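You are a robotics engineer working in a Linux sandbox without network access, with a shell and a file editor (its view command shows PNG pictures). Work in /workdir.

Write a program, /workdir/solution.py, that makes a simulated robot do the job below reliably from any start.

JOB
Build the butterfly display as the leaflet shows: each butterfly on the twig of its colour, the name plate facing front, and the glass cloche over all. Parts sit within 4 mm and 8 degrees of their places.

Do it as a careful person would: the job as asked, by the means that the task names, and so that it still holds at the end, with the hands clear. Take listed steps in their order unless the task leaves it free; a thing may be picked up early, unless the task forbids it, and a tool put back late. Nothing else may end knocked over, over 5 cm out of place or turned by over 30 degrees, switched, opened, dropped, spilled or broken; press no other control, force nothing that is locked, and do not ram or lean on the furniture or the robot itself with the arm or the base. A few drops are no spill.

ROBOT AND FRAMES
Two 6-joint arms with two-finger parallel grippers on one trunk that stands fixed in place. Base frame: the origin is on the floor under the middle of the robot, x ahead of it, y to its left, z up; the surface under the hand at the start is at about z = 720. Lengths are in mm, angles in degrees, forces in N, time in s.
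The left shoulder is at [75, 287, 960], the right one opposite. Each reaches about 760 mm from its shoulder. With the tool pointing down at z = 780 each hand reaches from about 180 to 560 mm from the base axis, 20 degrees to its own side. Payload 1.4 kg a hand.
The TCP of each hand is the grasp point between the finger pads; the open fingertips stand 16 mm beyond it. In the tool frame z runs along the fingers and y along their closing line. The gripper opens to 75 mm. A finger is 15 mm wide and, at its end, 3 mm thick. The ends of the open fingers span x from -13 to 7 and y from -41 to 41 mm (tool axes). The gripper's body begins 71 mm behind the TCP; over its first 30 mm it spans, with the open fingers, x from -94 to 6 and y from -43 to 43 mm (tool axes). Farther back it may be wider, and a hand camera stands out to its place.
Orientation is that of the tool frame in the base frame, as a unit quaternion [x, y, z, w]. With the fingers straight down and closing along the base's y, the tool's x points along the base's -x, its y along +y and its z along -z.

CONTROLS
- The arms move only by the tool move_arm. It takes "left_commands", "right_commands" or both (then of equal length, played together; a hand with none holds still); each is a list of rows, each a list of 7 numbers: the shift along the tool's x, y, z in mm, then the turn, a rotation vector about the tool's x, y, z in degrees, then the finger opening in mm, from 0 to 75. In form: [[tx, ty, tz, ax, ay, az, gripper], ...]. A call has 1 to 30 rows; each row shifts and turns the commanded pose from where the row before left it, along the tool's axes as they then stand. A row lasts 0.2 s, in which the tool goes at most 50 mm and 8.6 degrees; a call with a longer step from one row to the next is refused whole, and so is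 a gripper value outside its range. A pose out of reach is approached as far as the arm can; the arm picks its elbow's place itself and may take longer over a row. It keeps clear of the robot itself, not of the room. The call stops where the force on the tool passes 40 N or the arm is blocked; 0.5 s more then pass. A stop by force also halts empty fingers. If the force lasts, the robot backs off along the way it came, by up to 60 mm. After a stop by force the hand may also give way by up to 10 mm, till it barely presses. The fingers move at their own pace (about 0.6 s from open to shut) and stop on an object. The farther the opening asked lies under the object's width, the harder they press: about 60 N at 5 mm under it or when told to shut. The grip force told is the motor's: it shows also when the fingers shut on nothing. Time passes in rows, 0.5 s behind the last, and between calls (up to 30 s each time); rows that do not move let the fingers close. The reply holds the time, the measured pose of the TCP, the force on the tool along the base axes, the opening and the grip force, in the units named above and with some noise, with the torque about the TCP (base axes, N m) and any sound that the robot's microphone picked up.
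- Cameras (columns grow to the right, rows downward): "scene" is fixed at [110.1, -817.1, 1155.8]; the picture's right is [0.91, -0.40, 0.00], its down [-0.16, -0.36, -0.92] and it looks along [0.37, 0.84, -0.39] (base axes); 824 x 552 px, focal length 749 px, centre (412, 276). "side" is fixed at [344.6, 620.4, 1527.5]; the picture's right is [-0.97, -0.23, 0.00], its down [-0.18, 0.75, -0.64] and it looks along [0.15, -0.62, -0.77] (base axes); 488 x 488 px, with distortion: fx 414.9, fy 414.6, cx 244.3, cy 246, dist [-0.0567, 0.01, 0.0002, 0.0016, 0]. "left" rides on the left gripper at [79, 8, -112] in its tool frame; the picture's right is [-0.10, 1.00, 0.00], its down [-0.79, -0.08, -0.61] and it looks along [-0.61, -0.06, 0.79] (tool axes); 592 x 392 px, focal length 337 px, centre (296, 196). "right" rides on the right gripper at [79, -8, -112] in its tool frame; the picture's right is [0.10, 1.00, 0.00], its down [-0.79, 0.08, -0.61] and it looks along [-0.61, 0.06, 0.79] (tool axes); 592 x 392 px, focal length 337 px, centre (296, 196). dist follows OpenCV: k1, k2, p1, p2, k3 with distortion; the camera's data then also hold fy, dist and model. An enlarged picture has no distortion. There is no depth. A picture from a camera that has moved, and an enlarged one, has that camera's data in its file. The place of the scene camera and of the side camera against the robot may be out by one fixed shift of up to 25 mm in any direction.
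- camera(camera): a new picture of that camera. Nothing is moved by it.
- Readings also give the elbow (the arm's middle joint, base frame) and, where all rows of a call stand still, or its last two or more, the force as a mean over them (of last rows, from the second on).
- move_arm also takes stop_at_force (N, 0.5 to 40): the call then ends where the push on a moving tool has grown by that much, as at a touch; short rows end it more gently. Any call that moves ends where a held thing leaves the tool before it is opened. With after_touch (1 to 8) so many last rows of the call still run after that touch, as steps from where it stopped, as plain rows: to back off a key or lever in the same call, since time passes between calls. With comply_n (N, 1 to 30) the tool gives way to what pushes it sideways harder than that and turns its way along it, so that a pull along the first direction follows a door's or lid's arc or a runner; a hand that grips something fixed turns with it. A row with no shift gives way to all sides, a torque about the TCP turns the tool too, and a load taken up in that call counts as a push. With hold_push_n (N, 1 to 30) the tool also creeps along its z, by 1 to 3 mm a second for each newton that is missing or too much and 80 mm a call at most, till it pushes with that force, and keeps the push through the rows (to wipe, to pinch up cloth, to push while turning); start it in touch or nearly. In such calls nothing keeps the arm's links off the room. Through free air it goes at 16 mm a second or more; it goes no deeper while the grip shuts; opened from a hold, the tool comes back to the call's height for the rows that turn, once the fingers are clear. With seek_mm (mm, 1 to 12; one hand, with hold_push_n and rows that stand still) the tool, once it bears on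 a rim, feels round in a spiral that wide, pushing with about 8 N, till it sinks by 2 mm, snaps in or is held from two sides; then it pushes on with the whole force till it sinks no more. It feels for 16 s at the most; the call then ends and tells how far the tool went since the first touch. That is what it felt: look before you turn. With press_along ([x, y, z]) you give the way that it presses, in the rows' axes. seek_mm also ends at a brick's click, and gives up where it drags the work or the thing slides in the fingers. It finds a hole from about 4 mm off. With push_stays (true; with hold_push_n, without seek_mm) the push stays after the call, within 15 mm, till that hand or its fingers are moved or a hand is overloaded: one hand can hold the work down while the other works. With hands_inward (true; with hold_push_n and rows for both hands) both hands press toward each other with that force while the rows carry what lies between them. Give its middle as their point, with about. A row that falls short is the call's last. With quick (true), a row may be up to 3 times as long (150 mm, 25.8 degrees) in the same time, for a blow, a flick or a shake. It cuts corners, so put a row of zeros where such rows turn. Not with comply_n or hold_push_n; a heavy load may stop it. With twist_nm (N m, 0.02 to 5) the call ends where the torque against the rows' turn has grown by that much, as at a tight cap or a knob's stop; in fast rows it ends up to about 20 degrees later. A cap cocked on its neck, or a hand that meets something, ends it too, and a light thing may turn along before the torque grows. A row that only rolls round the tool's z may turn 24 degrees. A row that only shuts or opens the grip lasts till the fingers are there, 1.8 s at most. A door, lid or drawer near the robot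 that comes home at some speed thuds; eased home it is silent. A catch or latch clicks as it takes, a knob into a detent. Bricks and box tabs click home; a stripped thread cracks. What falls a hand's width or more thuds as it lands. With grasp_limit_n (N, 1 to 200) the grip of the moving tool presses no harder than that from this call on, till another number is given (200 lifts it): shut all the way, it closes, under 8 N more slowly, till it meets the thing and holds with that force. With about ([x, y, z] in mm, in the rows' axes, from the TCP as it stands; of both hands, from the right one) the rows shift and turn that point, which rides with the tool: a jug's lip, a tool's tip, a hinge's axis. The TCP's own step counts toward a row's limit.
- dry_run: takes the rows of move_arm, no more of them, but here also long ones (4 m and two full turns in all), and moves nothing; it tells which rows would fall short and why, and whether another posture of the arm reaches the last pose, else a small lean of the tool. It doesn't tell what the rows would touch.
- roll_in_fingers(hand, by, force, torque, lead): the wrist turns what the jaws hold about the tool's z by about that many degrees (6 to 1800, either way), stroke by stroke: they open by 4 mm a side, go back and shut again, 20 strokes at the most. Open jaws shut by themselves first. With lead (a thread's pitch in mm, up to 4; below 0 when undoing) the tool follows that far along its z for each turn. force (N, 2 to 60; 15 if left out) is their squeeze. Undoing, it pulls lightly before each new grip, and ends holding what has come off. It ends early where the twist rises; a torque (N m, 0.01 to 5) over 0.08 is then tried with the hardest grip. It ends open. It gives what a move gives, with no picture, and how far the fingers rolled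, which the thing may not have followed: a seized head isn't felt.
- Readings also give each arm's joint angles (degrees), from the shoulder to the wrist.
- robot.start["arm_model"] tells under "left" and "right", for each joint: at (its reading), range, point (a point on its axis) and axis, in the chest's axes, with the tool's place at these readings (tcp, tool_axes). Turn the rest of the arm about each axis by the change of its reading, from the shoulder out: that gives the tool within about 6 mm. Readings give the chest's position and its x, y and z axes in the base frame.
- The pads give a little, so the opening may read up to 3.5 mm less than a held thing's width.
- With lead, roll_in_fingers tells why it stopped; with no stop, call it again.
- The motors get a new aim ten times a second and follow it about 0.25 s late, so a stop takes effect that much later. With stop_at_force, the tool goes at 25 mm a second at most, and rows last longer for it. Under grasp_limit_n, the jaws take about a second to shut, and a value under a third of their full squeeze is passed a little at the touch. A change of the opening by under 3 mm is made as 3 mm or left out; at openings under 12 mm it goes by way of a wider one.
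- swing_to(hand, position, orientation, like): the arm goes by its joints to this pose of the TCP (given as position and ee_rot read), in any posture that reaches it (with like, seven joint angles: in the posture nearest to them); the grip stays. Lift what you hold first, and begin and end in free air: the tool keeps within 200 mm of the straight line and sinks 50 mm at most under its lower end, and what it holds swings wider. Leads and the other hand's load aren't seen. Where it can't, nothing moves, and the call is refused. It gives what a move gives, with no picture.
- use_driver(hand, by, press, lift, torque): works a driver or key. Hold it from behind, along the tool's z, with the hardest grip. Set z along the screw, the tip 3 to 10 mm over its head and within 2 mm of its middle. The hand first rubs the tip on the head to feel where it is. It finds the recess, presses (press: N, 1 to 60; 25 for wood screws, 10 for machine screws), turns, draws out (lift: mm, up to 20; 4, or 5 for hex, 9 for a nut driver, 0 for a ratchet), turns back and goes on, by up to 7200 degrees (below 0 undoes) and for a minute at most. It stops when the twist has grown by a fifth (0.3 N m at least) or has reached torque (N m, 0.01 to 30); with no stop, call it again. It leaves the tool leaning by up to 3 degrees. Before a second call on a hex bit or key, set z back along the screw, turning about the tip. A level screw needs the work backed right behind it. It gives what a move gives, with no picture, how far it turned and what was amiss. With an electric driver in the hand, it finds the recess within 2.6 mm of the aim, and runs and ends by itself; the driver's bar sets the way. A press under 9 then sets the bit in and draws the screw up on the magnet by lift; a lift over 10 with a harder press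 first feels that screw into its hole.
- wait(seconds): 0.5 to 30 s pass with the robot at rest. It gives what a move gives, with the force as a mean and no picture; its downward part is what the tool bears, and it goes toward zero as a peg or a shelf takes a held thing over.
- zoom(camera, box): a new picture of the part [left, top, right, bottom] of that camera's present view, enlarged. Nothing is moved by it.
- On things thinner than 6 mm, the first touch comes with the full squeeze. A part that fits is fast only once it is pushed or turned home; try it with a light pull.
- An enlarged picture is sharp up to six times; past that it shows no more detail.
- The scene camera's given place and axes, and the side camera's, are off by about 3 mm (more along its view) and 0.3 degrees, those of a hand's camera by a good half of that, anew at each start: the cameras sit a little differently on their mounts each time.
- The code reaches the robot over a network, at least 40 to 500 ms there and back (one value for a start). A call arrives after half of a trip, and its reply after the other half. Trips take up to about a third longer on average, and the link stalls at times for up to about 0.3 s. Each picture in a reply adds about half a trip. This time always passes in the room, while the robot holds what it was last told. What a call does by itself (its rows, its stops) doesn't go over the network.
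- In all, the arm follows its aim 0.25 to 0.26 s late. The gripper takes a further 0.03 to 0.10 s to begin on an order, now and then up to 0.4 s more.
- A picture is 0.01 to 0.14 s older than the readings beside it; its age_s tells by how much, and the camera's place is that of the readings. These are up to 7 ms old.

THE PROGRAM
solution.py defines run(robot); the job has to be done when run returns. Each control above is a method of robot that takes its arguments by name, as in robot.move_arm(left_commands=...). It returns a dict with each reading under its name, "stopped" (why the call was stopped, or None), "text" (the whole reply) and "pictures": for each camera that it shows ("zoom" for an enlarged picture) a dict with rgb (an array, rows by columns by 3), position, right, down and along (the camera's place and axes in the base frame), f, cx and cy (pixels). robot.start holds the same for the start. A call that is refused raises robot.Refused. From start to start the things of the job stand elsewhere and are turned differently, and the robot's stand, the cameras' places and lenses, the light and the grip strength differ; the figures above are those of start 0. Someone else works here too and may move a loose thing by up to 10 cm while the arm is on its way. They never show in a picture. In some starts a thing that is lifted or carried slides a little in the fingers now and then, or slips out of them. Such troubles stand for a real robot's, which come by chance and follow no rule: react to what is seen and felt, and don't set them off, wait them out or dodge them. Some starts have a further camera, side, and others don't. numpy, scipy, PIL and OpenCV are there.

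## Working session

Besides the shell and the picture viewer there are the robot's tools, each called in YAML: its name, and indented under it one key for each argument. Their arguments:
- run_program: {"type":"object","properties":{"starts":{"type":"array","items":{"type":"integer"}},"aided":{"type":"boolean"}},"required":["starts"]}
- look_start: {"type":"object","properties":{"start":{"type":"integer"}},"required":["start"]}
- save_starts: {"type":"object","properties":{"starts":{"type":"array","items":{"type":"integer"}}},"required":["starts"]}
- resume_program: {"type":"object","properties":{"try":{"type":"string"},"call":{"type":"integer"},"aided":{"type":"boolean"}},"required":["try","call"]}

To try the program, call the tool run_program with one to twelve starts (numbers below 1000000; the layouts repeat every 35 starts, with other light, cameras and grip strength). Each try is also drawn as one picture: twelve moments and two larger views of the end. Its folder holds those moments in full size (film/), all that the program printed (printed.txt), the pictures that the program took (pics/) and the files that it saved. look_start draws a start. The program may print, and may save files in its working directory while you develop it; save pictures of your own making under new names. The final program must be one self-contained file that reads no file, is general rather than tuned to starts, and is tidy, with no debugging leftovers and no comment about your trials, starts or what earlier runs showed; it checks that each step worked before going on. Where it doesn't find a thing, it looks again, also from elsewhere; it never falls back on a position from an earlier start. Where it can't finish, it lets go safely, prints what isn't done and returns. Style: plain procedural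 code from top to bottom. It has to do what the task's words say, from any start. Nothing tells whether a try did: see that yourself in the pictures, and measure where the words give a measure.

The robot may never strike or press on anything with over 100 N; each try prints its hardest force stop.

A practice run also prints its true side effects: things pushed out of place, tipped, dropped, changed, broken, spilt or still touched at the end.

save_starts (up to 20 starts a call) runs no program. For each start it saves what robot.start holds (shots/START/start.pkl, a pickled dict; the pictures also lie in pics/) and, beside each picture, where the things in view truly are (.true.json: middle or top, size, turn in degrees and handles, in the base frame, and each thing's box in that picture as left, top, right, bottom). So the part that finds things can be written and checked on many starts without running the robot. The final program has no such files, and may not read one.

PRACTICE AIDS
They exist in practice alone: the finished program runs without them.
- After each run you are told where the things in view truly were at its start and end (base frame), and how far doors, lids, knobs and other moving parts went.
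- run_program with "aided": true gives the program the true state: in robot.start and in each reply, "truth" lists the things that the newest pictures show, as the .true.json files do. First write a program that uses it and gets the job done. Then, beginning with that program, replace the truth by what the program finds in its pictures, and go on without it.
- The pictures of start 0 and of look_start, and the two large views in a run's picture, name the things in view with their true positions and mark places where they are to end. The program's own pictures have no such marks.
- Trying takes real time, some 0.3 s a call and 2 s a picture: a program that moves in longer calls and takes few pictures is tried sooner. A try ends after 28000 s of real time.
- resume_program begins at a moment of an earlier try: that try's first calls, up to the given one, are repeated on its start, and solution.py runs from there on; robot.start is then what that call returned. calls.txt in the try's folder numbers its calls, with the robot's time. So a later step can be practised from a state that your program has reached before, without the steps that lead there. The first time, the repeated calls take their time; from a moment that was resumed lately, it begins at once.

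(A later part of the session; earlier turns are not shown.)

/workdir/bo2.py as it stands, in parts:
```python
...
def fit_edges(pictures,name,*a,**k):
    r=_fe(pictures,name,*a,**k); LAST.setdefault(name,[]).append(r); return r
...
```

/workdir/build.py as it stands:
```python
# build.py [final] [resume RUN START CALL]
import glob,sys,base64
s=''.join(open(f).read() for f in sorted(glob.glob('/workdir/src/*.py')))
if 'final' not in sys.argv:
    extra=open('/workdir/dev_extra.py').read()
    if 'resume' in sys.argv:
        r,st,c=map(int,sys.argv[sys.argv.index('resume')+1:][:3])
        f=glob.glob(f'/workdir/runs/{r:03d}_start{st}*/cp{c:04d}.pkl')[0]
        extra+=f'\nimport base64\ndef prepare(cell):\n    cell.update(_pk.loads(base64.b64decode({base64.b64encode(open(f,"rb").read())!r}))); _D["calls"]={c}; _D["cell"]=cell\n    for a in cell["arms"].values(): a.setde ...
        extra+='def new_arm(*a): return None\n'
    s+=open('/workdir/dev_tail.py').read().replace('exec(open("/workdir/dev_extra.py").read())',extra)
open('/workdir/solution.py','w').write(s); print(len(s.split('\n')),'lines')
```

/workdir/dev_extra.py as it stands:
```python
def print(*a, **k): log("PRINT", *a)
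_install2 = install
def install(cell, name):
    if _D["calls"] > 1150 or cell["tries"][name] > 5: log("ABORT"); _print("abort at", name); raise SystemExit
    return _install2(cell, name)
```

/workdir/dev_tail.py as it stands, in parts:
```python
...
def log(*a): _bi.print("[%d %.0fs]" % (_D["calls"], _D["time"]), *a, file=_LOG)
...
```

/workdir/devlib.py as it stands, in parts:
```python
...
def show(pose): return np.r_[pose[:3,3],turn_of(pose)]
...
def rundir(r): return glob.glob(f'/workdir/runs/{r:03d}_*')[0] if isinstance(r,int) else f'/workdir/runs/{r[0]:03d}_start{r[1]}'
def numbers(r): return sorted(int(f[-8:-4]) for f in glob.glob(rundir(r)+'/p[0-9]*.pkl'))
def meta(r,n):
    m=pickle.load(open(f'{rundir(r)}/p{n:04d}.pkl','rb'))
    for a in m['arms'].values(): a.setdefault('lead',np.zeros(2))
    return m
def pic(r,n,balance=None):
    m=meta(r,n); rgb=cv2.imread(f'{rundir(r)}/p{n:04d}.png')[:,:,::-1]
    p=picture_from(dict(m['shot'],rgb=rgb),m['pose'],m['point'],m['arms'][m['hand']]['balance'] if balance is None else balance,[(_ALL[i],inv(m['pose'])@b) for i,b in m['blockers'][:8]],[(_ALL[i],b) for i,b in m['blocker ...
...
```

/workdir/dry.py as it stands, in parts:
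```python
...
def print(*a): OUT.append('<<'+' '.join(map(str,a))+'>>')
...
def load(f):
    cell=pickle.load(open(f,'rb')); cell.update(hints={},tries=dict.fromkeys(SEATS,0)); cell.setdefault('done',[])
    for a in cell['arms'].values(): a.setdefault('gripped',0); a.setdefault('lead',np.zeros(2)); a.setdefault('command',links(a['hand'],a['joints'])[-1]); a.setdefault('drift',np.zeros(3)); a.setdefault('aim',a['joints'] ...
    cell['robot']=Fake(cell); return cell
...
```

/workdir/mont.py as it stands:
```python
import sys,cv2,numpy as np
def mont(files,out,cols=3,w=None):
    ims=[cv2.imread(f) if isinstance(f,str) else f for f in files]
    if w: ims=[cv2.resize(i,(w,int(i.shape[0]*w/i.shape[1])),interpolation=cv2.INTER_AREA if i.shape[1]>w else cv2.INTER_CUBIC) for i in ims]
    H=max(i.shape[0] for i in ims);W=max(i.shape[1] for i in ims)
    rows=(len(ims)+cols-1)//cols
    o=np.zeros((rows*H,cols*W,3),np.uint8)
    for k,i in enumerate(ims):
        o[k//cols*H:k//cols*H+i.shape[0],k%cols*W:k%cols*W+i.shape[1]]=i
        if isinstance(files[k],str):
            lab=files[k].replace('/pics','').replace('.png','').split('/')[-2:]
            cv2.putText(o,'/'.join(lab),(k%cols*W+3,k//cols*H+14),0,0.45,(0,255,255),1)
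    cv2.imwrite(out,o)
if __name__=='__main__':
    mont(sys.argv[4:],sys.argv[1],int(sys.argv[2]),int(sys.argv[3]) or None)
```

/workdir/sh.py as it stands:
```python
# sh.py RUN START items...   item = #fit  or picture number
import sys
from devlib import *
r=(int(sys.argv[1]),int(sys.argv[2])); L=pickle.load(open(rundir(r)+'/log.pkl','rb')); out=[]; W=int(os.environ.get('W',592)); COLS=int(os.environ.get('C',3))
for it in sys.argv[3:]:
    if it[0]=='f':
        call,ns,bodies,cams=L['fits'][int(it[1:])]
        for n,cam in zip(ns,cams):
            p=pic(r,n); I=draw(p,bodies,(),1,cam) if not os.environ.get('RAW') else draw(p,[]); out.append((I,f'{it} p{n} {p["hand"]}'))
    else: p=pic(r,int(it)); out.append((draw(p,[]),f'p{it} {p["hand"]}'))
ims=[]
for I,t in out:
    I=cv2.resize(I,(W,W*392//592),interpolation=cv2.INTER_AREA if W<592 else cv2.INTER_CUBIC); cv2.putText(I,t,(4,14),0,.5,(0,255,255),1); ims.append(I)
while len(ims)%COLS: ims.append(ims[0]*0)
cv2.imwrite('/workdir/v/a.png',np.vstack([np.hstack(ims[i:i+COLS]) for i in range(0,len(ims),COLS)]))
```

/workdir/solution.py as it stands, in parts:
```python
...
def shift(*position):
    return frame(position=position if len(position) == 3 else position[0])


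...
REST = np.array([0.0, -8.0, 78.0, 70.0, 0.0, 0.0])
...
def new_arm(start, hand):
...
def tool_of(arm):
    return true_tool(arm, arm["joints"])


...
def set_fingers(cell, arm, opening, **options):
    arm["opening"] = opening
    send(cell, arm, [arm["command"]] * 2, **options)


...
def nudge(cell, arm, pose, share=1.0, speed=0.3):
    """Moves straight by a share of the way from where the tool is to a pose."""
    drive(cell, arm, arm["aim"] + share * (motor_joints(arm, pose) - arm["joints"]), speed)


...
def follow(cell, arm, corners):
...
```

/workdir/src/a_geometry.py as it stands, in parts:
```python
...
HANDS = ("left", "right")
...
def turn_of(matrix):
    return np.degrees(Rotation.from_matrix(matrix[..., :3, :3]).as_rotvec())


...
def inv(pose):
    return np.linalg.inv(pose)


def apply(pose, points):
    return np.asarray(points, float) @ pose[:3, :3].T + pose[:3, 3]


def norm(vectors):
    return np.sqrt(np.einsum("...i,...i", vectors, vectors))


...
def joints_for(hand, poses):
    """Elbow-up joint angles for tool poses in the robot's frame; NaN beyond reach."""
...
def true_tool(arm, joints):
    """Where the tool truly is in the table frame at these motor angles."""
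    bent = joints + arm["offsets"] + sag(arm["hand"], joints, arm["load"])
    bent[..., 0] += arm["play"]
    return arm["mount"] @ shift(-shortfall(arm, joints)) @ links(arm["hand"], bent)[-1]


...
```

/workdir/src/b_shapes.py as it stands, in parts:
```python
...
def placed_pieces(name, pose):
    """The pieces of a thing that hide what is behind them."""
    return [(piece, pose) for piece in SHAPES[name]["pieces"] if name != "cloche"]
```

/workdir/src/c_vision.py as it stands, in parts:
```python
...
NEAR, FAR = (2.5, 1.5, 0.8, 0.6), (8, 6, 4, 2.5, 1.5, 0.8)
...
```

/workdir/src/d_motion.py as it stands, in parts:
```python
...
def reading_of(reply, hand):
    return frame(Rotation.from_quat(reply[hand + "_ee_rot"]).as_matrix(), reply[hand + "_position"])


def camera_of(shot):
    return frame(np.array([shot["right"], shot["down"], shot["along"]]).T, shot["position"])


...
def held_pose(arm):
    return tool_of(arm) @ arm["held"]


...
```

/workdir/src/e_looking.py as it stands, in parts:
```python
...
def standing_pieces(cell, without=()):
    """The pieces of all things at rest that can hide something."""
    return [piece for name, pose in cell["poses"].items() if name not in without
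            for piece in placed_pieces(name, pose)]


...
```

```bash
cd /workdir && cat > t.py <<'EOF'
exec(open('/workdir/devlib.py').read())
r=(21,0)
for n in (392,398,402,408,414,393,399,403,409,415):
    m=meta(r,n); p=pic(r,n); host='lower branch'; known=meta(r,399)['poses'][host]; a=m['arms']['right']
    bl=standing_pieces(m,[host])+placed_pieces(a['holds'],held_pose(a))
    f=fit_edges([p],host,known,(.01,.01),bl,NEAR+(.6,.6),(5,1)); c=f['pictures'][0]['pose']; foot=held_pose(a)[:3,3]
    g=fit_edges([p],a['holds'],held_pose(a),(3,3),standing_pieces(m),FAR[2:],(.01,.01))
    print(n,'%.2f'%f['support'],(apply(c@inv(p['pose']),foot)-foot).round(1),turn_of(c@inv(p['pose'])).round(1),'part in cam',show(inv(p['pose'])@g['pose']).round(1),'%.2f'%g['support'],'host',show(m['poses'][host]).round(1))
EOF
python3 t.py; W=480 C=4 python3 sh.py 21 0 392 398 402 408 393 399 403 409
```

```text
392 0.91 [ 1.1 -0.7 -0.1] [ 0.1  0.2 -0.1] part in cam [  -0.6  -20.1  167.  -162.8   -2.7   -2.3] 0.81 host [  3.9   0.1 -13.3   0.5   0.9  -0.4]
398 0.92 [ 1.1 -0.9 -0.1] [ 0.1 -0.2  0.1] part in cam [  -2.5  -21.2  164.8 -161.5   -6.4   -5.5] 0.90 host [  3.9   0.1 -13.3   0.3   0.8  -0.6]
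402 0.92 [ 0.7 -0.4 -0.2] [ 0.1  0.1 -0. ] part in cam [  -1.5  -19.9  169.4 -163.4   -6.8   -3.7] 0.85 host [  3.9   0.1 -13.3   0.4   0.9  -0.7]
408 0.91 [ 0.9 -1.6 -0.3] [ 0.2  0.2 -0.2] part in cam [  -0.6  -19.   166.9 -163.6   -2.9   -2.6] 0.80 host [  3.9   0.1 -13.3   0.3   0.8  -0.6]
414 0.91 [ 0.8 -0.4 -0.3] [ 0.1  0.3 -0. ] part in cam [  -1.8  -20.9  169.  -162.    -6.7   -4.2] 0.87 host [  3.9   0.1 -13.3   0.3   0.8  -0.5]
393 0.88 [ 1.5 -0.8  0.6] [-0.2 -0.2  0. ] part in cam [ -2.7 -72.5 275.7 -77.3 -53.5 -63.2] 0.80 host [  3.9   0.1 -13.3   0.5   0.9  -0.4]
399 0.85 [ 1.5 -0.8  0.6] [-0.2 -0.2  0. ] part in cam [ -2.8 -80.6 276.6 -78.4 -55.9 -59.8] 0.67 host [  3.9   0.1 -13.3   0.3   0.8  -0.6]
403 0.84 [ 1.5 -0.8  0.6] [-0.2 -0.2 -0. ] part in cam [ -1.2 -77.7 275.  -77.7 -54.8 -63. ] 0.80 host [  3.9   0.1 -13.3   0.4   0.9  -0.7]
409 0.86 [ 1.5 -0.7  0.6] [-0.2 -0.2  0. ] part in cam [ -0.1 -78.1 275.2 -75.  -55.9 -60.5] 0.44 host [  3.9   0.1 -13.3   0.3   0.8  -0.6]
415 0.85 [ 0.9 -0.6  0.8] [-0.1 -0.2 -0. ] part in cam [ -2.2 -79.6 270.1 -74.8 -54.4 -64. ] 0.66 host [  3.9   0.1 -13.3   0.3   0.8  -0.5]
```

View /workdir/v/a.png

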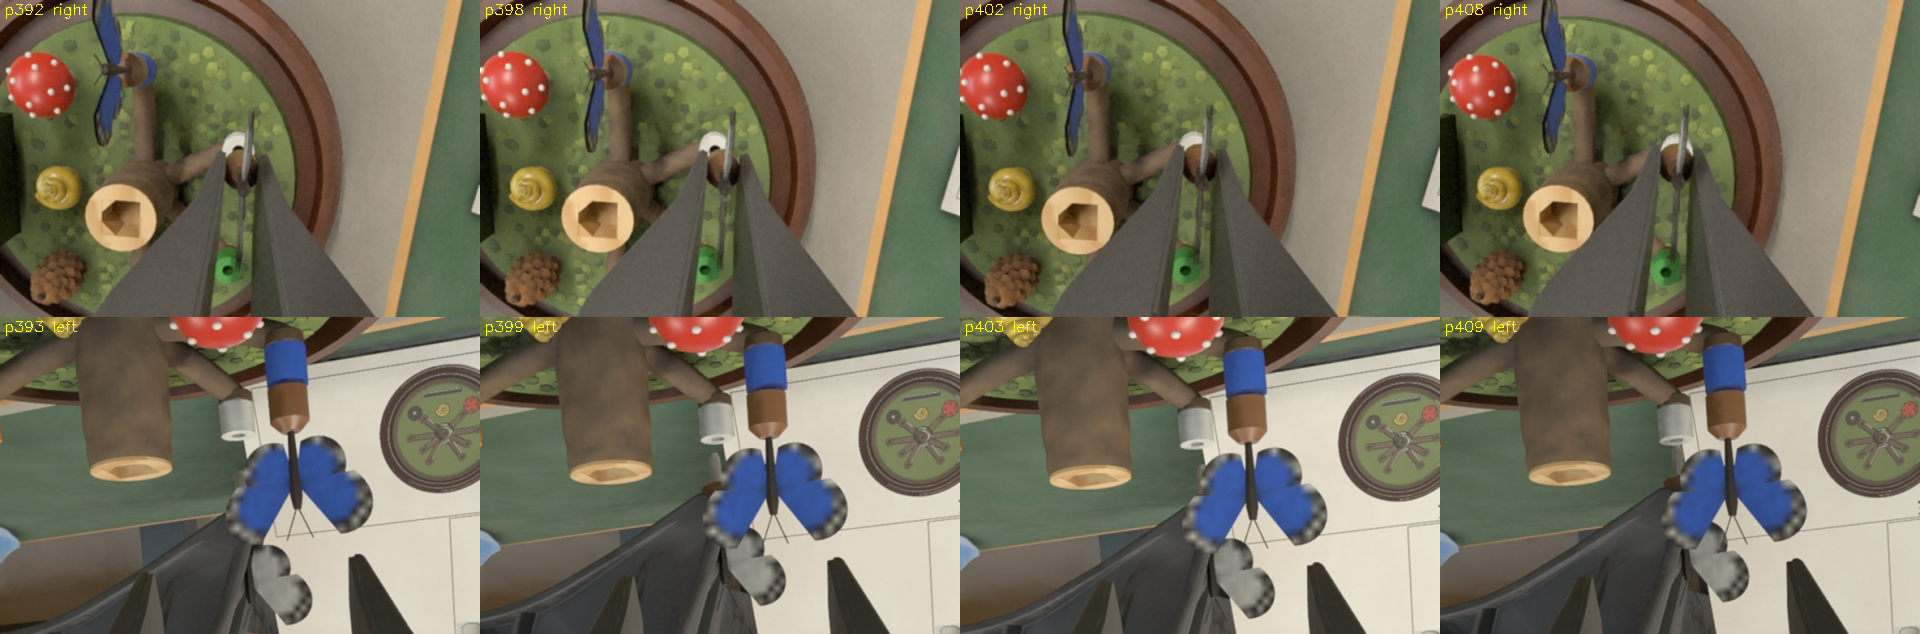

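```bash
cd /workdir && cat > t.py <<'EOF'
exec(open('/workdir/devlib.py').read())
rows=[]
for r in ((21,0),(21,13),(21,18),(20,0),(20,2),(20,7),(20,15)):
    M=pickle.load(open(rundir(r)+'/log.pkl','rb'))['moves']
    for h in HANDS:
        seq=[]
        def flush():
            if len(seq)>1:
                P=np.array([s[1] for s in seq]); d=norm(np.diff(P,axis=0))
                rows.append((r,h,seq[0][0],d,seq[0][2],seq[0][3]))
        for call,hh,k,rep,cmd in M:
            if hh==h: flush(); seq=[]; c=joints_for(h,cmd)
            if hh==h or seq: seq.append((call,rep[h+'_position'],joints_for(h,reading_of(rep,h)),c))
        flush()
first=np.array([x[3][0] for x in rows]); later=np.concatenate([x[3][1:] for x in rows])
print(len(first),np.percentile(first,[50,80,90,95,99,100]),len(later),np.percentile(later,[50,80,90,95,99,100]))
for x in rows:
    if x[3].max()>0.9: print(x[0],x[1],x[2],x[3][:8].round(1),x[4].round(),(x[5]-x[4]).round(1))
EOF
python3 t.py | cut -c1-170 | head -50
```

```text
735 [0.22 0.58 0.9  1.13 1.92 3.47] 4530 [0.   0.1  0.1  0.1  0.2  0.63]
(21, 0) left 62 [0.9 0.  0.1 0.1 0.1 0. ] [ 24.  11. 103.  53.  -4.  24.] [-0.2  0.7 -0.5  0.2  0.  -0.3]
(21, 0) left 562 [1.1 0.  0.  0.  0.  0.  0.  0. ] [-36.   3. 138. -15.  -8.   7.] [-0.2  1.7 -1.  -0.3 -0.2 -0. ]
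(21, 0) left 634 [1.4 0.1 0.  0.  0.  0.  0.  0. ] [ 0. -9. 79. 70. -0.  0.] [-0.1  0.7 -1.2  0.5  0.4 -0.4]
(21, 0) left 646 [1.1 0.  0.  0.  0.  0.  0.  0. ] [-11.  15. 115.  17. -44.  48.] [-0.1  1.  -0.2 -0.4 -0.2  0.1]
(21, 0) left 921 [1.2] [-35.  19.  70.  20. -14.   6.] [ 0.4 -1.4 -2.7 -5.9 -0.9 -0.2]
(21, 0) left 941 [1.5] [-35.  16.  81.  11. -13.   5.] [ 0.3 -1.  -2.5 -6.3 -0.5 -0. ]
(21, 0) left 1170 [1. 0. 0.] [ 23.  10. 109.  68. -21. 110.] [ 0.1  0.7 -0.4  0.5 -0.4  0.1]
(21, 0) left 1186 [1.1 0.1] [-1. -9. 79. 70.  0. -0.] [ 0.8  0.8 -1.3  0.5 -0.5  0.3]
(21, 0) right 180 [1.  0.1 0.1 0.1] [ 0. -8. 77. 70. -0.  0.] [-0.3 -0.3  0.4 -0.3 -0.   0. ]
(21, 0) right 280 [0.9 0.  0.  0.  0.  0.  0.  0. ] [ -1.  11. 135.   3.  44. -47.] [-0.7  0.3  0.4 -0.2  0.4 -0.6]
(21, 0) right 390 [1.3] [ 20.  64.  45.  66.  19. 111.] [-0.   0.3 -0.5  0.3  0.   0. ]
(21, 0) right 519 [1.1] [ 14.  58.  56.  62.  19. 105.] [-0.2  0.2 -0.4  0.1 -0.1 -0.2]
(21, 0) right 619 [0.9 0.  0.1] [ 0. -7. 77. 71. -0.  0.] [-0.2 -0.9  1.3 -0.8 -0.  -0.1]
(21, 0) right 727 [1.1] [ 33.  48.  55.  63.  13. -43.] [-0.4  0.4 -0.4  0.   0.3 -0.1]
(21, 0) right 916 [0.9 0.  0.  0. ] [ -1.  33.  60.  83.  43. -83.] [ 0.1 -0.4  1.5 -1.   0.   0.1]
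(21, 13) left 87 [1.1 0.1 0.  0.1 0.1 0.1 0.  0. ] [-0. -8. 78. 70.  0.  0.] [ 0.3 -0.3 -0.   0.1  0.1 -0.2]
(21, 13) left 873 [0.9] [-39.  17.  72.  17. -22.   8.] [-0.6 -1.1 -2.  -6.1 -0.1  0.6]
(21, 13) left 1093 [1. 0. 0. 0. 0. 0.] [ 16.  -1. 120.  63. -25. 102.] [ 0.2 -0.8  0.4  0.1 -0.4  0.5]
(21, 13) right 303 [2.3] [ 34.  44.  83.  57.   1. -56.] [-0.5  0.1 -0.2 -0.2 -0.4 -0.3]
(21, 13) right 356 [1.2] [ 23.  46.  72.  57.  19. -66.] [-0.3  0.2 -0.4 -0.2  0.1 -0.1]
(21, 13) right 557 [1.  0.  0.1] [-0. -8. 79. 70.  0. -0.] [ 0.   0.1 -0.5  0.3 -0.2  0.4]
(21, 13) right 680 [0.9] [ 22.  40.  71.  71.   6. 102.] [-0.4  0.9 -1.9  1.4  0.2 -0.1]
(21, 13) right 978 [1.6 0.  0. ] [ 0. -9. 79. 70.  0. -0.] [-0.1  0.9 -1.1 -0.1 -0.3  0.4]
(21, 18) left 546 [0.9 0.  0.1 0.1 0.  0.  0.  0. ] [-60.  48.  81.  -1.  16. -14.] [-0.   0.8 -0.3 -0.4  0.4 -0.3]
(21, 18) left 574 [1. 0. 0.] [ 0. -8. 78. 70. -0.  0.] [-0.1 -0.   0.1  0.4  0.3 -0.3]
(21, 18) left 578 [1.6 0.  0.  0.  0.  0.  0.  0. ] [-15.  34.  97.   4. -38.  32.] [-0.2  0.1  0.8 -0.7  0.2  0. ]
(21, 18) right 577 [3.5] [ 23.  69.  31.  50.  28. -53.] [-0.2  0.6 -0.7  0.4  0.1 -0.2]
(21, 18) right 716 [2.2] [ 43.  14. 109.  61. -33. 101.] [-0.1 -0.  -0.3 -0.4 -0.3  0.2]
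(21, 18) right 837 [1.7] [ 17.  66.  34.  55.  29. -59.] [-0.3  1.5 -3.   1.7  0.2 -0. ]
(21, 18) right 1008 [1.1 0.1 0.1 0.1] [-12.  58.  51.  43.   0.  -4.] [-0.1  0.2 -1.7  1.1 -0.2  0.1]
(21, 18) right 1137 [0.9 0.1] [-4. 38. 92. 12.  2. -7.] [-0.3 -0.1 -0.3 -0.   0.1 -0. ]
(20, 0) left 166 [1.] [-44.  40.  99.  -2.  10. -10.] [ 0.2  0.6  0.2 -0.4 -0.4  0.3]
(20, 0) left 305 [0.9 0.  0. ] [-1. -8. 79. 69.  1. -0.] [ 1.   0.3 -1.1  0.6 -0.6  0.4]
(20, 0) left 568 [0.9 0.  0. ] [ 0. -7. 78. 70. -0.  1.] [-0.3 -0.6  0.3  0.2  0.2 -0.6]
(20, 0) left 593 [1.4 0.1 0.  0.  0.1 0.1 0.  0. ] [-59.  57.  60.  19.   8.  -7.] [-0.1 -0.1  0.9 -0.7  0.  -0.4]
(20, 0) left 629 [2. 0. 0. 0. 0. 0. 0. 0.] [-58.  42.  81.  13.  -9.  11.] [-0.1  0.3  0.1  0.1 -0.5  0.1]
(20, 0) left 740 [0.9 0.  0.  0.  0.  0. ] [-0. -8. 78. 70.  0. -0.] [ 0.4  0.   0.2 -0.3 -0.3  0. ]
(20, 0) left 864 [1.1 0.1 0.  0.  0.  0.  0.  0. ] [-84.   7. 108.  55.  55. -79.] [ 0.3  0.4  1.1 -1.6 -0.1  0.8]
(20, 0) left 1161 [1.] [ -21.   62.   58.   43.  -37. -112.] [ 0.1  1.3 -1.4  1.   0.   0.6]
(20, 0) right 140 [0.9 0.1] [ 0. -9. 79. 70.  0. -0.] [-0.1  0.6 -1.2  0.4 -0.3  0.2]
(20, 0) right 516 [1.1] [ 14.  59.  53.  64.  19. 103.] [-0.3  0.2 -0.3  0.6 -0.1 -0.1]
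(20, 0) right 586 [1.4] [ 24.  50.  64.  60.  14. -67.] [ 0.1  0.7 -0.9  0.7  0.   0.3]
(20, 0) right 669 [1.] [ -1.  40.  96.  58.  -1. -86.] [ 0.  -0.5 -0.5  1.1  0.   0.3]
(20, 0) right 774 [1.3] [30. 35. 79. 36. -1.  0.] [ 0.   1.2 -1.2  0.8 -0.1  0.1]
(20, 0) right 890 [1.6] [ 27.  44.  65.  65.   5. 105.] [ 0.2  0.8 -1.5  1.3 -0.   0.4]
(20, 0) right 909 [1.6] [ 27.  47.  59.  70.   6. 106.] [ 0.4  0.8 -1.3  1.1 -0.2  0.5]
(20, 0) right 958 [2.6] [ 19.  44.  64.  66.  18. 110.] [ 0.6  1.2 -2.5  1.6 -0.3  0.7]
(20, 0) right 978 [1.5] [ 17.  43.  68.  61.  23. 108.] [ 0.2  1.  -2.   1.5 -0.2  0.5]
(20, 0) right 1041 [2.4] [ 14.  49.  59.  67.  18. 104.] [ 0.3  0.7 -0.8  0.6 -0.1  0.8]
```

```bash
cd /workdir && cat > exp1.py <<'EOF'

import pickle
def run(robot):
    cell = dict(robot=robot, poses={}, hints={}, done=[], arms={hand: new_arm(robot.start, hand) for hand in HANDS})
    for arm in cell["arms"].values():
        follow(cell, arm, [arm["joints"], REST])
    arm = cell["arms"]["right"]; out = []
    r = robot.dry_run(right_commands=[[0,0,0,0,0,0,75]]); print(list(r)[:30])
    fast = "right_position" in r
    def samples(n):
        S = []
        for i in range(n):
            r = robot.dry_run(right_commands=[[0,0,0,0,0,0,75]]) if fast else robot.wait(seconds=0.5)
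            S.append([r["time"], *r["right_position"], *joints_for("right", reading_of(r, "right")), *r["right_contact_force"]])
        return np.array(S)
    for q in ([20,64,44,66,19,111],[20,64,44,66,19,0],[20,35,85,60,0,0]):
        follow(cell, arm, [arm["joints"], np.array(q, float)-[0,10,0,0,0,0], np.array(q, float)])
        out.append((q, None, tool_of(arm)[:3,3]+[0,0,765], samples(14)))
        for d in ([0,0,-4],[1,1,0],[0,-2,3]):
            nudge(cell, arm, shift(*d) @ tool_of(arm), speed=0.17)
            out.append((q, d, tool_of(arm)[:3,3]+[0,0,765], samples(10)))
    pickle.dump(out, open("out.pkl", "wb"))
EOF
python3 build.py final && cat exp1.py >> solution.py
```

```text
2091 lines
```

run_program:
  starts: [0]

```text
start 0: the program ran to its end; ended at 196 s after 147 calls; force stops 0; side effects: none; picture: runs/022_start0/film.png
truly, at the start (base frame, mm): round cloche base middle [496.0, -50.0, 747.0], turned -90.0 degrees; lower branch middle [428.0, 141.0, 765.0], turned -90.0 degrees; blue butterfly middle [474.0, -310.0, 763.0], turned -90.0 degrees; orange butterfly middle [549.0, -340.0, 763.0], turned -90.0 degrees; white butterfly middle [399.0, -354.0, 763.0], turned -90.0 degrees; green butterfly middle [550.0, -190.0, 763.0], turned -90.0 degrees; upper branch middle [336.0, 126.0, 764.0], turned -72.0 degrees; yellow butterfly middle [399.0, -429.0, 763.0], turned -90.0 degrees; red butterfly middle [550.0, -265.0, 763.0], turned -90.0 degrees; pink butterfly middle [399.0, -279.0, 763.0], turned -90.0 degrees; teal butterfly middle [474.0, -385.0, 763.0], turned -90.0 degrees; purple butterfly middle [475.0, -235.0, 763.0], turned -90.0 degrees; snail shell middle [435.0, 267.0, 744.0], turned -57.0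 degrees; toadstool middle [363.0, 394.0, 750.0], turned -180.0 degrees; fir cone middle [348.0, 285.0, 751.0], turned 143.0 degrees; butterfly name plate middle [356.0, -49.0, 748.0], turned -90.0 degrees
truly, at the end (base frame, mm): round cloche base middle [543.0, -65.0, 747.0], turned -90.0 degrees; lower branch middle [428.0, 141.0, 765.0], turned -90.0 degrees; blue butterfly middle [474.0, -310.0, 763.0], turned -90.0 degrees; orange butterfly middle [549.0, -340.0, 763.0], turned -90.0 degrees; white butterfly middle [399.0, -354.0, 763.0], turned -90.0 degrees; green butterfly middle [550.0, -190.0, 763.0], turned -90.0 degrees; upper branch middle [336.0, 126.0, 764.0], turned -72.0 degrees; yellow butterfly middle [399.0, -429.0, 763.0], turned -90.0 degrees; red butterfly middle [550.0, -265.0, 763.0], turned -90.0 degrees; pink butterfly middle [399.0, -279.0, 763.0], turned -90.0 degrees; teal butterfly middle [474.0, -385.0, 763.0], turned -90.0 degrees; purple butterfly middle [475.0, -235.0, 763.0], turned -90.0 degrees; snail shell middle [435.0, 267.0, 744.0], turned -57.0 degrees; toadstool middle [363.0, 394.0, 750.0], turned -180.0 degrees; fir cone middle [348.0, 285.0, 751.0], turned 143.0 degrees; butterfly name plate middle [356.0, -49.0, 748.0], turned -90.0 degrees
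['stopped', 'text', 'every row is in reach', 'pictures']
```

```bash
cd /workdir && cat > t.py <<'EOF'
exec(open('/workdir/devlib.py').read())
for q,d,at,S in pickle.load(open('runs/022_start0/out.pkl','rb')):
    print(q,d,'dt %.2f'%np.diff(S[:,0]).mean())
    for k in (1,2,3): print('   ',(S[:,k]-S[-1,k]).round(1))
EOF
python3 t.py
```

```text
[20, 64, 44, 66, 19, 111] None dt 1.28
    [0. 0. 0. 0. 0. 0. 0. 0. 0. 0. 0. 0. 0. 0.]
    [0. 0. 0. 0. 0. 0. 0. 0. 0. 0. 0. 0. 0. 0.]
    [0. 0. 0. 0. 0. 0. 0. 0. 0. 0. 0. 0. 0. 0.]
[20, 64, 44, 66, 19, 111] [0, 0, -4] dt 1.28
    [0. 0. 0. 0. 0. 0. 0. 0. 0. 0.]
    [0. 0. 0. 0. 0. 0. 0. 0. 0. 0.]
    [0. 0. 0. 0. 0. 0. 0. 0. 0. 0.]
[20, 64, 44, 66, 19, 111] [1, 1, 0] dt 1.28
    [0. 0. 0. 0. 0. 0. 0. 0. 0. 0.]
    [0. 0. 0. 0. 0. 0. 0. 0. 0. 0.]
    [0. 0. 0. 0. 0. 0. 0. 0. 0. 0.]
[20, 64, 44, 66, 19, 111] [0, -2, 3] dt 1.28
    [0. 0. 0. 0. 0. 0. 0. 0. 0. 0.]
    [0. 0. 0. 0. 0. 0. 0. 0. 0. 0.]
    [0. 0. 0. 0. 0. 0. 0. 0. 0. 0.]
[20, 64, 44, 66, 19, 0] None dt 1.28
    [0. 0. 0. 0. 0. 0. 0. 0. 0. 0. 0. 0. 0. 0.]
    [0. 0. 0. 0. 0. 0. 0. 0. 0. 0. 0. 0. 0. 0.]
    [0. 0. 0. 0. 0. 0. 0. 0. 0. 0. 0. 0. 0. 0.]
[20, 64, 44, 66, 19, 0] [0, 0, -4] dt 1.28
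    [0. 0. 0. 0. 0. 0. 0. 0. 0. 0.]
    [0. 0. 0. 0. 0. 0. 0. 0. 0. 0.]
    [0. 0. 0. 0. 0. 0. 0. 0. 0. 0.]
[20, 64, 44, 66, 19, 0] [1, 1, 0] dt 1.27
    [0. 0. 0. 0. 0. 0. 0. 0. 0. 0.]
    [0. 0. 0. 0. 0. 0. 0. 0. 0. 0.]
    [0. 0. 0. 0. 0. 0. 0. 0. 0. 0.]
[20, 64, 44, 66, 19, 0] [0, -2, 3] dt 1.27
    [0. 0. 0. 0. 0. 0. 0. 0. 0. 0.]
    [0. 0. 0. 0. 0. 0. 0. 0. 0. 0.]
    [0. 0. 0. 0. 0. 0. 0. 0. 0. 0.]
[20, 35, 85, 60, 0, 0] None dt 1.27
    [0. 0. 0. 0. 0. 0. 0. 0. 0. 0. 0. 0. 0. 0.]
    [0. 0. 0. 0. 0. 0. 0. 0. 0. 0. 0. 0. 0. 0.]
    [0. 0. 0. 0. 0. 0. 0. 0. 0. 0. 0. 0. 0. 0.]
[20, 35, 85, 60, 0, 0] [0, 0, -4] dt 1.28
    [0. 0. 0. 0. 0. 0. 0. 0. 0. 0.]
    [0. 0. 0. 0. 0. 0. 0. 0. 0. 0.]
    [0. 0. 0. 0. 0. 0. 0. 0. 0. 0.]
[20, 35, 85, 60, 0, 0] [1, 1, 0] dt 1.28
    [0. 0. 0. 0. 0. 0. 0. 0. 0. 0.]
    [0. 0. 0. 0. 0. 0. 0. 0. 0. 0.]
    [0. 0. 0. 0. 0. 0. 0. 0. 0. 0.]
[20, 35, 85, 60, 0, 0] [0, -2, 3] dt 1.27
    [0. 0. 0. 0. 0. 0. 0. 0. 0. 0.]
    [0. 0. 0. 0. 0. 0. 0. 0. 0. 0.]
    [0. 0. 0. 0. 0. 0. 0. 0. 0. 0.]
```

```bash
cd /workdir && cat > t.py <<'EOF'
exec(open('/workdir/devlib.py').read())
for r in ((21,0),(21,13),(21,18),(20,0),(20,2),(20,7),(20,15)):
    M=pickle.load(open(rundir(r)+'/log.pkl','rb'))['moves']; calls=np.array([m[0] for m in M]); A=[];B=[]
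    for n in numbers(r)[25:]:
        m=meta(r,n); a=m['arms'][m['hand']]; j=joints_for(a['hand'],camera_of(m['shot'])@inv(a['lens']))
        d=true_tool(a,j)[:3,3]-tool_of(a)[:3,3]; i=np.searchsorted(calls,n)-1; last=M[i]
        if last[1]!=m['hand']:
            A.append(norm(d))
            if norm(d)>0.75:
                k=max(k for k in range(i) if M[k][1]==m['hand'])
                print(r,n,m['hand'],a['holds'],d.round(1),a['joints'].round(),'rest %.1f'%(last[3]['time']-M[k][3]['time']))
        elif a['holds']: B.append((norm(d),a['joints'][2],a['joints'][1]))
    B=np.array(B); print(r,len(A),np.percentile(A,[50,90,100]),'own move, holding',len(B),np.percentile(B[:,0],[50,90,100]),[np.median(B[(B[:,2]>lo)&(B[:,2]<lo+20),0]).round(2) for lo in (10,30,50)])
EOF
python3 t.py 2>/dev/null; python3 - <<'EOF'
exec(open('/workdir/devlib.py').read())
for q,d,at,S in pickle.load(open('/workdir/runs/022_start0/out.pkl','rb')):
    a=dict(hand='right',offsets=np.zeros(6),load=0,play=0,lead=np.zeros(2),mount=np.eye(4)); print(q[5],d,(true_tool(a,S[0,4:10])[:3,3]-at).round(1))
EOF
```

```text
(21, 0) 97 left fir cone [ 0.2 -0.8 -0.2] [-43.  55.  64.  32. -13.  25.] rest 2.7
(21, 0) 392 right white butterfly [-1.3  0.9 -1.3] [ 20.  64.  44.  66.  19. 111.] rest 2.6
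(21, 0) 434 right white butterfly [ 0.1 -0.2 -0.8] [-22.  36. 106.  44.  11.  68.] rest 3.5
(21, 0) 105 [0.35 0.59 2.05] own move, holding 72 [0.55 1.47 2.68] [np.float64(0.63), np.float64(0.44), np.float64(0.55)]
(21, 13) 265 right toadstool [ 0.7 -0.6  0.1] [ 51.  50.  87.  47. -40. -88.] rest 3.6
(21, 13) 95 [0.38 0.51 0.95] own move, holding 63 [0.51 1.12 1.96] [np.float64(0.68), np.float64(0.54), np.float64(0.46)]
(21, 18) 293 right name plate [-0.7 -0.1  0.4] [ 31.  52.  65.  48.  10. -61.] rest 4.3
(21, 18) 80 [0.36 0.56 0.83] own move, holding 57 [0.43 1.01 1.72] [np.float64(nan), np.float64(0.34), np.float64(0.44)]
(20, 0) 459 left None [ 0.8 -0.1  0.3] [-12.  13. 126.  -1. -36.  34.] rest 2.5
(20, 0) 465 left None [ 0.8 -0.1  0.3] [-12.  13. 126.  -1. -36.  34.] rest 7.7
(20, 0) 469 left None [ 0.8 -0.1  0.3] [-12.  13. 126.  -1. -36.  34.] rest 11.2
(20, 0) 473 left None [ 0.8 -0.1  0.3] [-12.  13. 126.  -1. -36.  34.] rest 14.5
(20, 0) 485 left None [ 0.8 -0.1  0.3] [-12.  13. 126.  -1. -36.  34.] rest 25.7
(20, 0) 489 left None [ 0.8 -0.1  0.3] [-12.  13. 126.  -1. -36.  34.] rest 29.1
(20, 0) 493 left None [0.8 0.  0.3] [-12.  13. 126.  -1. -36.  34.] rest 34.2
(20, 0) 518 right green butterfly [-0.9  1.   0.5] [ 14.  60.  52.  64.  19. 103.] rest 1.8
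(20, 0) 709 right orange butterfly [-0.   0.9  0.2] [  6.  52.  78.  47.  69. -86.] rest 3.6
(20, 0) 865 right yellow butterfly [ 0.1  0.2 -1.1] [ 28.  49.  55.  73.   4. 108.] rest 3.5
(20, 0) 911 right yellow butterfly [-0.7  0.6 -1. ] [ 27.  47.  59.  70.   6. 106.] rest 1.5
(20, 0) 960 right purple butterfly [ 1.2 -2.1 -0.2] [ 19.  44.  64.  66.  18. 110.] rest 2.9
(20, 0) 980 right purple butterfly [-0.6  1.9 -0. ] [ 17.  44.  67.  61.  23. 108.] rest 1.5
(20, 0) 1043 right teal butterfly [ 0.6 -0.8  0.2] [ 14.  49.  60.  67.  19. 105.] rest 2.2
(20, 0) 134 [0.37 0.82 2.45] own move, holding 89 [0.51 1.54 2.74] [np.float64(0.46), np.float64(0.55), np.float64(0.49)]
(20, 2) 183 left toadstool [ 0.1 -0.8 -0.1] [-42.  35. 128. -29.   2.  -2.] rest 1.8
(20, 2) 237 right toadstool [0.6 0.8 0.4] [  51.   49.   95.   21.  -48. -107.] rest 3.0
(20, 2) 480 right white butterfly [-0.5  0.6  0.2] [ 15.  64.  43.  68.  19. 103.] rest 1.4
(20, 2) 485 left None [-0.  -0.7 -0.1] [-27.   9. 132. -14. -16.  13.] rest 2.1
(20, 2) 616 right green butterfly [-0.4  0.6  0.3] [ 13.  61.  47.  69.  12. 109.] rest 1.2
(20, 2) 662 right green butterfly [-0.4  0.8 -0.3] [ 12.  55.  59.  60.  15. 108.] rest 3.1
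(20, 2) 760 right upper branch [ 0.8 -0.1 -0.1] [ 10.  43.  74.  49.  60. -77.] rest 3.1
(20, 2) 816 right pink butterfly [-0.2  0.9 -0.1] [ 20.  56.  43.  76.  10. 115.] rest 1.4
(20, 2) 949 right teal butterfly [-0.4  0.9 -0.1] [ 11.  46.  63.  65.  15. 109.] rest 1.4
(20, 2) 1144 right None [-0.7 -0.6  0.4] [ 53. -10.  93.  73. -25.  44.] rest 6.3
(20, 2) 1322 right None [ 0.5 -0.5  0.3] [ -6.  25.  69.  80.  34. -79.] rest 5.8
(20, 2) 1387 right None [ 0.8 -0.3 -0. ] [ -6.  40.  61.  80.  34. -94.] rest 2.5
(20, 2) 157 [0.56 0.73 1.09] own move, holding 114 [0.68 0.94 1.84] [np.float64(0.63), np.float64(0.68), np.float64(0.72)]
(20, 7) 833 right red butterfly [ 0.3 -0.2  0.7] [  8.  14. 109.  52.   8.  99.] rest 1.5
(20, 7) 996 right None [-0.5  0.7  0.2] [ 81. -13. 108.  85. -42.  94.] rest 6.0
(20, 7) 1150 right None [-0.6 -0.4  0.3] [ -14.    2.   81.   87.   30. -107.] rest 3.2
(20, 7) 1166 right None [-0.7 -0.4  0. ] [  -8.   26.   72.   85.   24. -107.] rest 4.3
(20, 7) 125 [0.37 0.6  0.86] own move, holding 92 [0.48 0.78 2.06] [np.float64(0.43), np.float64(0.59), np.float64(0.51)]
(20, 15) 214 right None [ 0.8 -0.1  0.5] [-16.   5. 142.  17.  53. -62.] rest 3.5
(20, 15) 218 right None [ 0.8 -0.1  0.5] [-16.   5. 142.  17.  53. -62.] rest 6.2
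(20, 15) 225 right None [ 0.8 -0.1  0.5] [-16.   5. 142.  17.  53. -62.] rest 12.0
(20, 15) 341 left None [-0.4  0.4 -0.5] [-19.  -6. 130.  25. -33.  42.] rest 11.4
(20, 15) 590 left None [ 0.1  0.3 -0.8] [-33.  -3. 121.  20. -17.  18.] rest 2.5
(20, 15) 594 left None [ 0.1  0.3 -0.8] [-33.  -3. 121.  20. -17.  18.] rest 6.0
(20, 15) 597 left None [ 0.1  0.3 -0.8] [-33.  -3. 121.  20. -17.  18.] rest 8.9
(20, 15) 601 left None [ 0.1  0.3 -0.8] [-33.  -3. 121.  20. -17.  18.] rest 14.2
(20, 15) 91 [0.56 0.73 0.97] own move, holding 62 [0.62 0.95 1.4 ] [np.float64(nan), np.float64(0.61), np.float64(0.62)]
111 None [-0.5  0.5 -0.7]
111 [0, 0, -4] [-0.   0.1 -0. ]
111 [1, 1, 0] [0.3 0.3 0.4]
111 [0, -2, 3] [ 0.5 -0.8 -0.1]
0 None [-0.1 -0.  -0.4]
0 [0, 0, -4] [-0.5  0.3 -1.1]
0 [1, 1, 0] [-0.4  0.8  0.1]
0 [0, -2, 3] [ 0.3 -0.9 -0.4]
0 None [ 0.  -0.1  0.1]
0 [0, 0, -4] [-0.2  0.4  0.1]
0 [1, 1, 0] [0.  0.4 0.1]
0 [0, -2, 3] [ 0.2 -0.3 -0.1]
```

```bash
cd /workdir && python3 - <<'EOF'
import pickle,base64
m=pickle.load(open('runs/021_start0/p0392.pkl','rb'))
open('exp1.py','w').write('''

import pickle,base64
def run(robot):
    cell = dict(robot=robot, poses={}, hints={}, done=[], arms=pickle.loads(base64.b64decode(%r)))
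    for a in cell["arms"].values(): a["lead"]=np.zeros(2)
    arm = cell["arms"]["right"]; out = []
    def samples(n, kind):
        S = []
        for i in range(n):
            r = robot.zoom(camera="right", box=[200,100,400,300]) if kind=="zoom" else robot.wait(seconds=0.5)
            T = camera_of(r["pictures"]["zoom"]) @ inv(arm["lens"]) if kind=="zoom" else reading_of(r, "right")
            S.append([r.get("time",0), *T[:3,3], *joints_for("right", T), r.get("right_width",0), r.get("right_gripper_force",0)])
        if not out: print(list(r))
        return np.array(S)
    out.append(("rest", samples(12,"zoom"))); out.append(("wait", samples(5,"wait"))); out.append(("after wait", samples(5,"zoom")))
    home = tool_of(arm)
    for limit in (None, 200, 15):
        if limit: set_fingers(cell, arm, 0.0, grasp_limit_n=limit)
        for d in ([0,0,4],[1,2,4],[0,-2,1]):
            nudge(cell, arm, shift(*d) @ home, speed=0.17)
            out.append(((limit, d), samples(10,"zoom")))
    pickle.dump(out, open("out.pkl", "wb"))
''' % base64.b64encode(pickle.dumps(m['arms'])))
EOF
python3 build.py final && cat exp1.py >> solution.py
```

```text
2091 lines
```

resume_program:
  try: "021_start0"
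  call: 391

```text
start 0: the program ran to its end; ended at 642 s after 123 calls; force stops 0; side effects: flutter white is still touched; picture: runs/023_start0/film.png
truly, at the start (base frame, mm): round cloche base middle [496.0, -50.0, 747.0], turned -90.0 degrees; lower branch middle [428.0, 141.0, 765.0], turned -90.0 degrees; blue butterfly middle [474.0, -310.0, 763.0], turned -90.0 degrees; orange butterfly middle [549.0, -340.0, 763.0], turned -90.0 degrees; white butterfly middle [399.0, -354.0, 763.0], turned -90.0 degrees; green butterfly middle [550.0, -190.0, 763.0], turned -90.0 degrees; upper branch middle [336.0, 126.0, 764.0], turned -72.0 degrees; yellow butterfly middle [399.0, -429.0, 763.0], turned -90.0 degrees; red butterfly middle [550.0, -265.0, 763.0], turned -90.0 degrees; pink butterfly middle [399.0, -279.0, 763.0], turned -90.0 degrees; teal butterfly middle [474.0, -385.0, 763.0], turned -90.0 degrees; purple butterfly middle [475.0, -235.0, 763.0], turned -90.0 degrees; snail shell middle [435.0, 267.0, 744.0], turned -57.0 degrees; toadstool middle [363.0, 394.0, 750.0], turned -180.0 degrees; fir cone middle [348.0, 285.0, 751.0], turned 143.0 degrees; butterfly name plate middle [356.0, -49.0, 748.0], turned -90.0 degrees
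truly, at the end (base frame, mm): round cloche base middle [496.0, -50.0, 747.0], turned -90.0 degrees; lower branch middle [516.0, -50.0, 784.0], turned -91.0 degrees; blue butterfly middle [500.0, 2.0, 816.0], turned -90.0 degrees; orange butterfly middle [549.0, -340.0, 763.0], turned -90.0 degrees; white butterfly middle [542.0, -28.0, 836.0], turned -91.0 degrees; green butterfly middle [550.0, -190.0, 763.0], turned -90.0 degrees; upper branch middle [336.0, 126.0, 764.0], turned -72.0 degrees; yellow butterfly middle [399.0, -429.0, 763.0], turned -90.0 degrees; red butterfly middle [550.0, -265.0, 763.0], turned -90.0 degrees; pink butterfly middle [400.0, -279.0, 763.0], turned -90.0 degrees; teal butterfly middle [474.0, -385.0, 763.0], turned -90.0 degrees; purple butterfly middle [475.0, -235.0, 763.0], turned -90.0 degrees; snail shell middle [462.0, -50.0, 773.0], turned -153.0 degrees; toadstool middle [462.0, -7.0, 778.0], turned -102.0 degrees; fir cone middle [462.0, -93.0, 779.0], turned -12.0 degrees; butterfly name plate middle [436.0, -50.0, 771.0], turned -90.0 degrees
['stopped', 'text', '1.96 times; it has an f, cx and cy of its own', 'pictures']
```

```bash
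cd /workdir && cat > t.py <<'EOF'
exec(open('/workdir/devlib.py').read())
for w,S in pickle.load(open('runs/023_start0/out.pkl','rb')):
    print(w,'sd joints',S[2:,4:10].std(axis=0).round(2),S[0,10:])
    print('   ',*[(S[:,k]-S[:,k].mean()).round(1) for k in (2,3)])
EOF
python3 t.py
```

```text
rest sd joints [0.08 0.08 0.53 0.4  0.06 0.07] [0. 0.]
    [ 0.3  0.8 -0.1  0.6  0.4  0.4 -0.3 -1.6 -0.7  0.4 -0.5  0.4] [-1.2  2.2 -0.5  0.1  0.1 -2.5  2.4 -2.8  2.9 -2.8  2.9 -0.9]
wait sd joints [0.08 0.07 0.23 0.19 0.07 0.05] [10.6 31.9]
    [ 0.3  0.9 -0.9 -0.6  0.5] [ 1.4  0.1 -0.6 -1.  -0.1]
after wait sd joints [0.11 0.07 0.17 0.17 0.06 0.05] [0. 0.]
    [ 1.  -0.9  0.6  0.4 -1. ] [ 0.5  1.8 -1.7 -0.2 -0.3]
(None, [0, 0, 4]) sd joints [0.09 0.11 0.27 0.21 0.01 0.04] [0. 0.]
    [-0.3 -1.4 -0.5  0.3  0.5  1.6 -0.2 -0.6  1.2 -0.5] [-0.5 -1.7 -1.3  0.7  1.2  0.8 -0.1  2.  -0.8 -0.3]
(None, [1, 2, 4]) sd joints [0.08 0.13 0.43 0.35 0.03 0.08] [0. 0.]
    [-0.2  0.5  0.8 -0.1 -0.4 -0.4 -1.3  1.1  0.   0. ] [-1.3 -0.3 -0.5  0.9  1.7 -1.9 -1.5  0.6  1.2  1.2]
(None, [0, -2, 1]) sd joints [0.07 0.05 0.09 0.06 0.01 0.04] [0. 0.]
    [-0.2 -0.7  0.3  0.  -0.2 -0.2  0.4 -0.5  1.5 -0.4] [-4.7 -0.1  0.8  0.6  0.6  0.3  0.8  0.3  0.6  0.8]
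(200, [0, 0, 4]) sd joints [0. 0. 0. 0. 0. 0.] [0. 0.]
    [ 0.1 -0.  -0.  -0.  -0.  -0.  -0.  -0.  -0.  -0. ] [-0.1  0.   0.   0.   0.   0.   0.   0.   0.   0. ]
(200, [1, 2, 4]) sd joints [0. 0. 0. 0. 0. 0.] [0. 0.]
    [ 0. -0. -0. -0. -0. -0. -0. -0. -0. -0.] [ 0.1 -0.  -0.  -0.  -0.  -0.  -0.  -0.  -0.  -0. ]
(200, [0, -2, 1]) sd joints [0. 0. 0. 0. 0. 0.] [0. 0.]
    [ 0. -0. -0. -0. -0. -0. -0. -0. -0. -0.] [ 0.1 -0.  -0.  -0.  -0.  -0.  -0.  -0.  -0.  -0. ]
(15, [0, 0, 4]) sd joints [0. 0. 0. 0. 0. 0.] [0. 0.]
    [0. 0. 0. 0. 0. 0. 0. 0. 0. 0.] [-0.  0.  0.  0.  0.  0.  0.  0.  0.  0.]
(15, [1, 2, 4]) sd joints [0. 0. 0. 0. 0. 0.] [0. 0.]
    [0. 0. 0. 0. 0. 0. 0. 0. 0. 0.] [0. 0. 0. 0. 0. 0. 0. 0. 0. 0.]
(15, [0, -2, 1]) sd joints [0. 0. 0. 0. 0. 0.] [0. 0.]
    [0. 0. 0. 0. 0. 0. 0. 0. 0. 0.] [0. 0. 0. 0. 0. 0. 0. 0. 0. 0.]
```

```bash
cd /workdir && cat > t.py <<'EOF'
exec(open('/workdir/devlib.py').read())
for w,S in pickle.load(open('runs/023_start0/out.pkl','rb')): print(w,S[:,1:10].mean(axis=0).round(1))
EOF
python3 t.py; sed -n '385,470p' runs/023_start0/calls.txt | awk '{printf "%s:%s%s ", $1,$2,substr($4,1,1)}'
```

```text
rest [542.5 -29.3 839.   19.7  64.   44.4  66.1  18.6 111.6]
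wait [542.2 -29.  839.1  19.7  64.2  44.1  66.3  18.8 111.4]
after wait [542.8 -29.3 839.2  19.7  64.3  43.9  66.5  18.7 111.5]
(None, [0, 0, 4]) [543.4 -29.4 847.4  19.7  63.3  44.1  66.7  18.6 111.7]
(None, [1, 2, 4]) [543.3 -28.2 839.6  19.9  65.3  41.6  68.   18.3 111.6]
(None, [0, -2, 1]) [544.5 -33.1 844.5  19.2  63.5  44.3  66.5  18.7 110.9]
(200, [0, 0, 4]) [543.8 -31.4 839.8  19.4  63.9  44.5  66.   18.7 111.4]
(200, [1, 2, 4]) [545.3 -28.1 843.   19.9  64.8  41.9  67.7  18.2 112.3]
(200, [0, -2, 1]) [541.1 -31.1 838.3  19.6  63.5  45.5  65.8  18.5 111.6]
(15, [0, 0, 4]) [543.4 -32.  840.4  19.4  63.5  45.2  65.7  18.7 111.6]
(15, [1, 2, 4]) [544.4 -30.  843.7  19.7  64.2  42.9  67.3  18.4 111.8]
(15, [0, -2, 1]) [543.2 -32.4 838.2  19.4  63.8  44.9  65.8  18.4 111.1]
```

```bash
cd /workdir && python3 - <<'EOF'
s=open('exp1.py').read()
a=s.index('    out.append(("rest"'); b=s.index('    pickle.dump(out')
s=s[:a]+'''    home = tool_of(arm)
    for limit in (None, 41, 30, 20, 40, 200, 40):
        set_fingers(cell, arm, 0.0, **(dict(grasp_limit_n=limit) if limit else {}))
        out.append(((limit, "still"), samples(5,"zoom")))
        nudge(cell, arm, shift(0,0,25) @ home, speed=0.5)
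        nudge(cell, arm, home, speed=0.5)
        out.append(((limit, "moved"), samples(5,"zoom")))
        out.append(((limit, "w"), samples(1,"wait")))
'''+s[b:]
open('exp1.py','w').write(s)
EOF
python3 build.py final && cat exp1.py >> solution.py
```

```text
2091 lines
```

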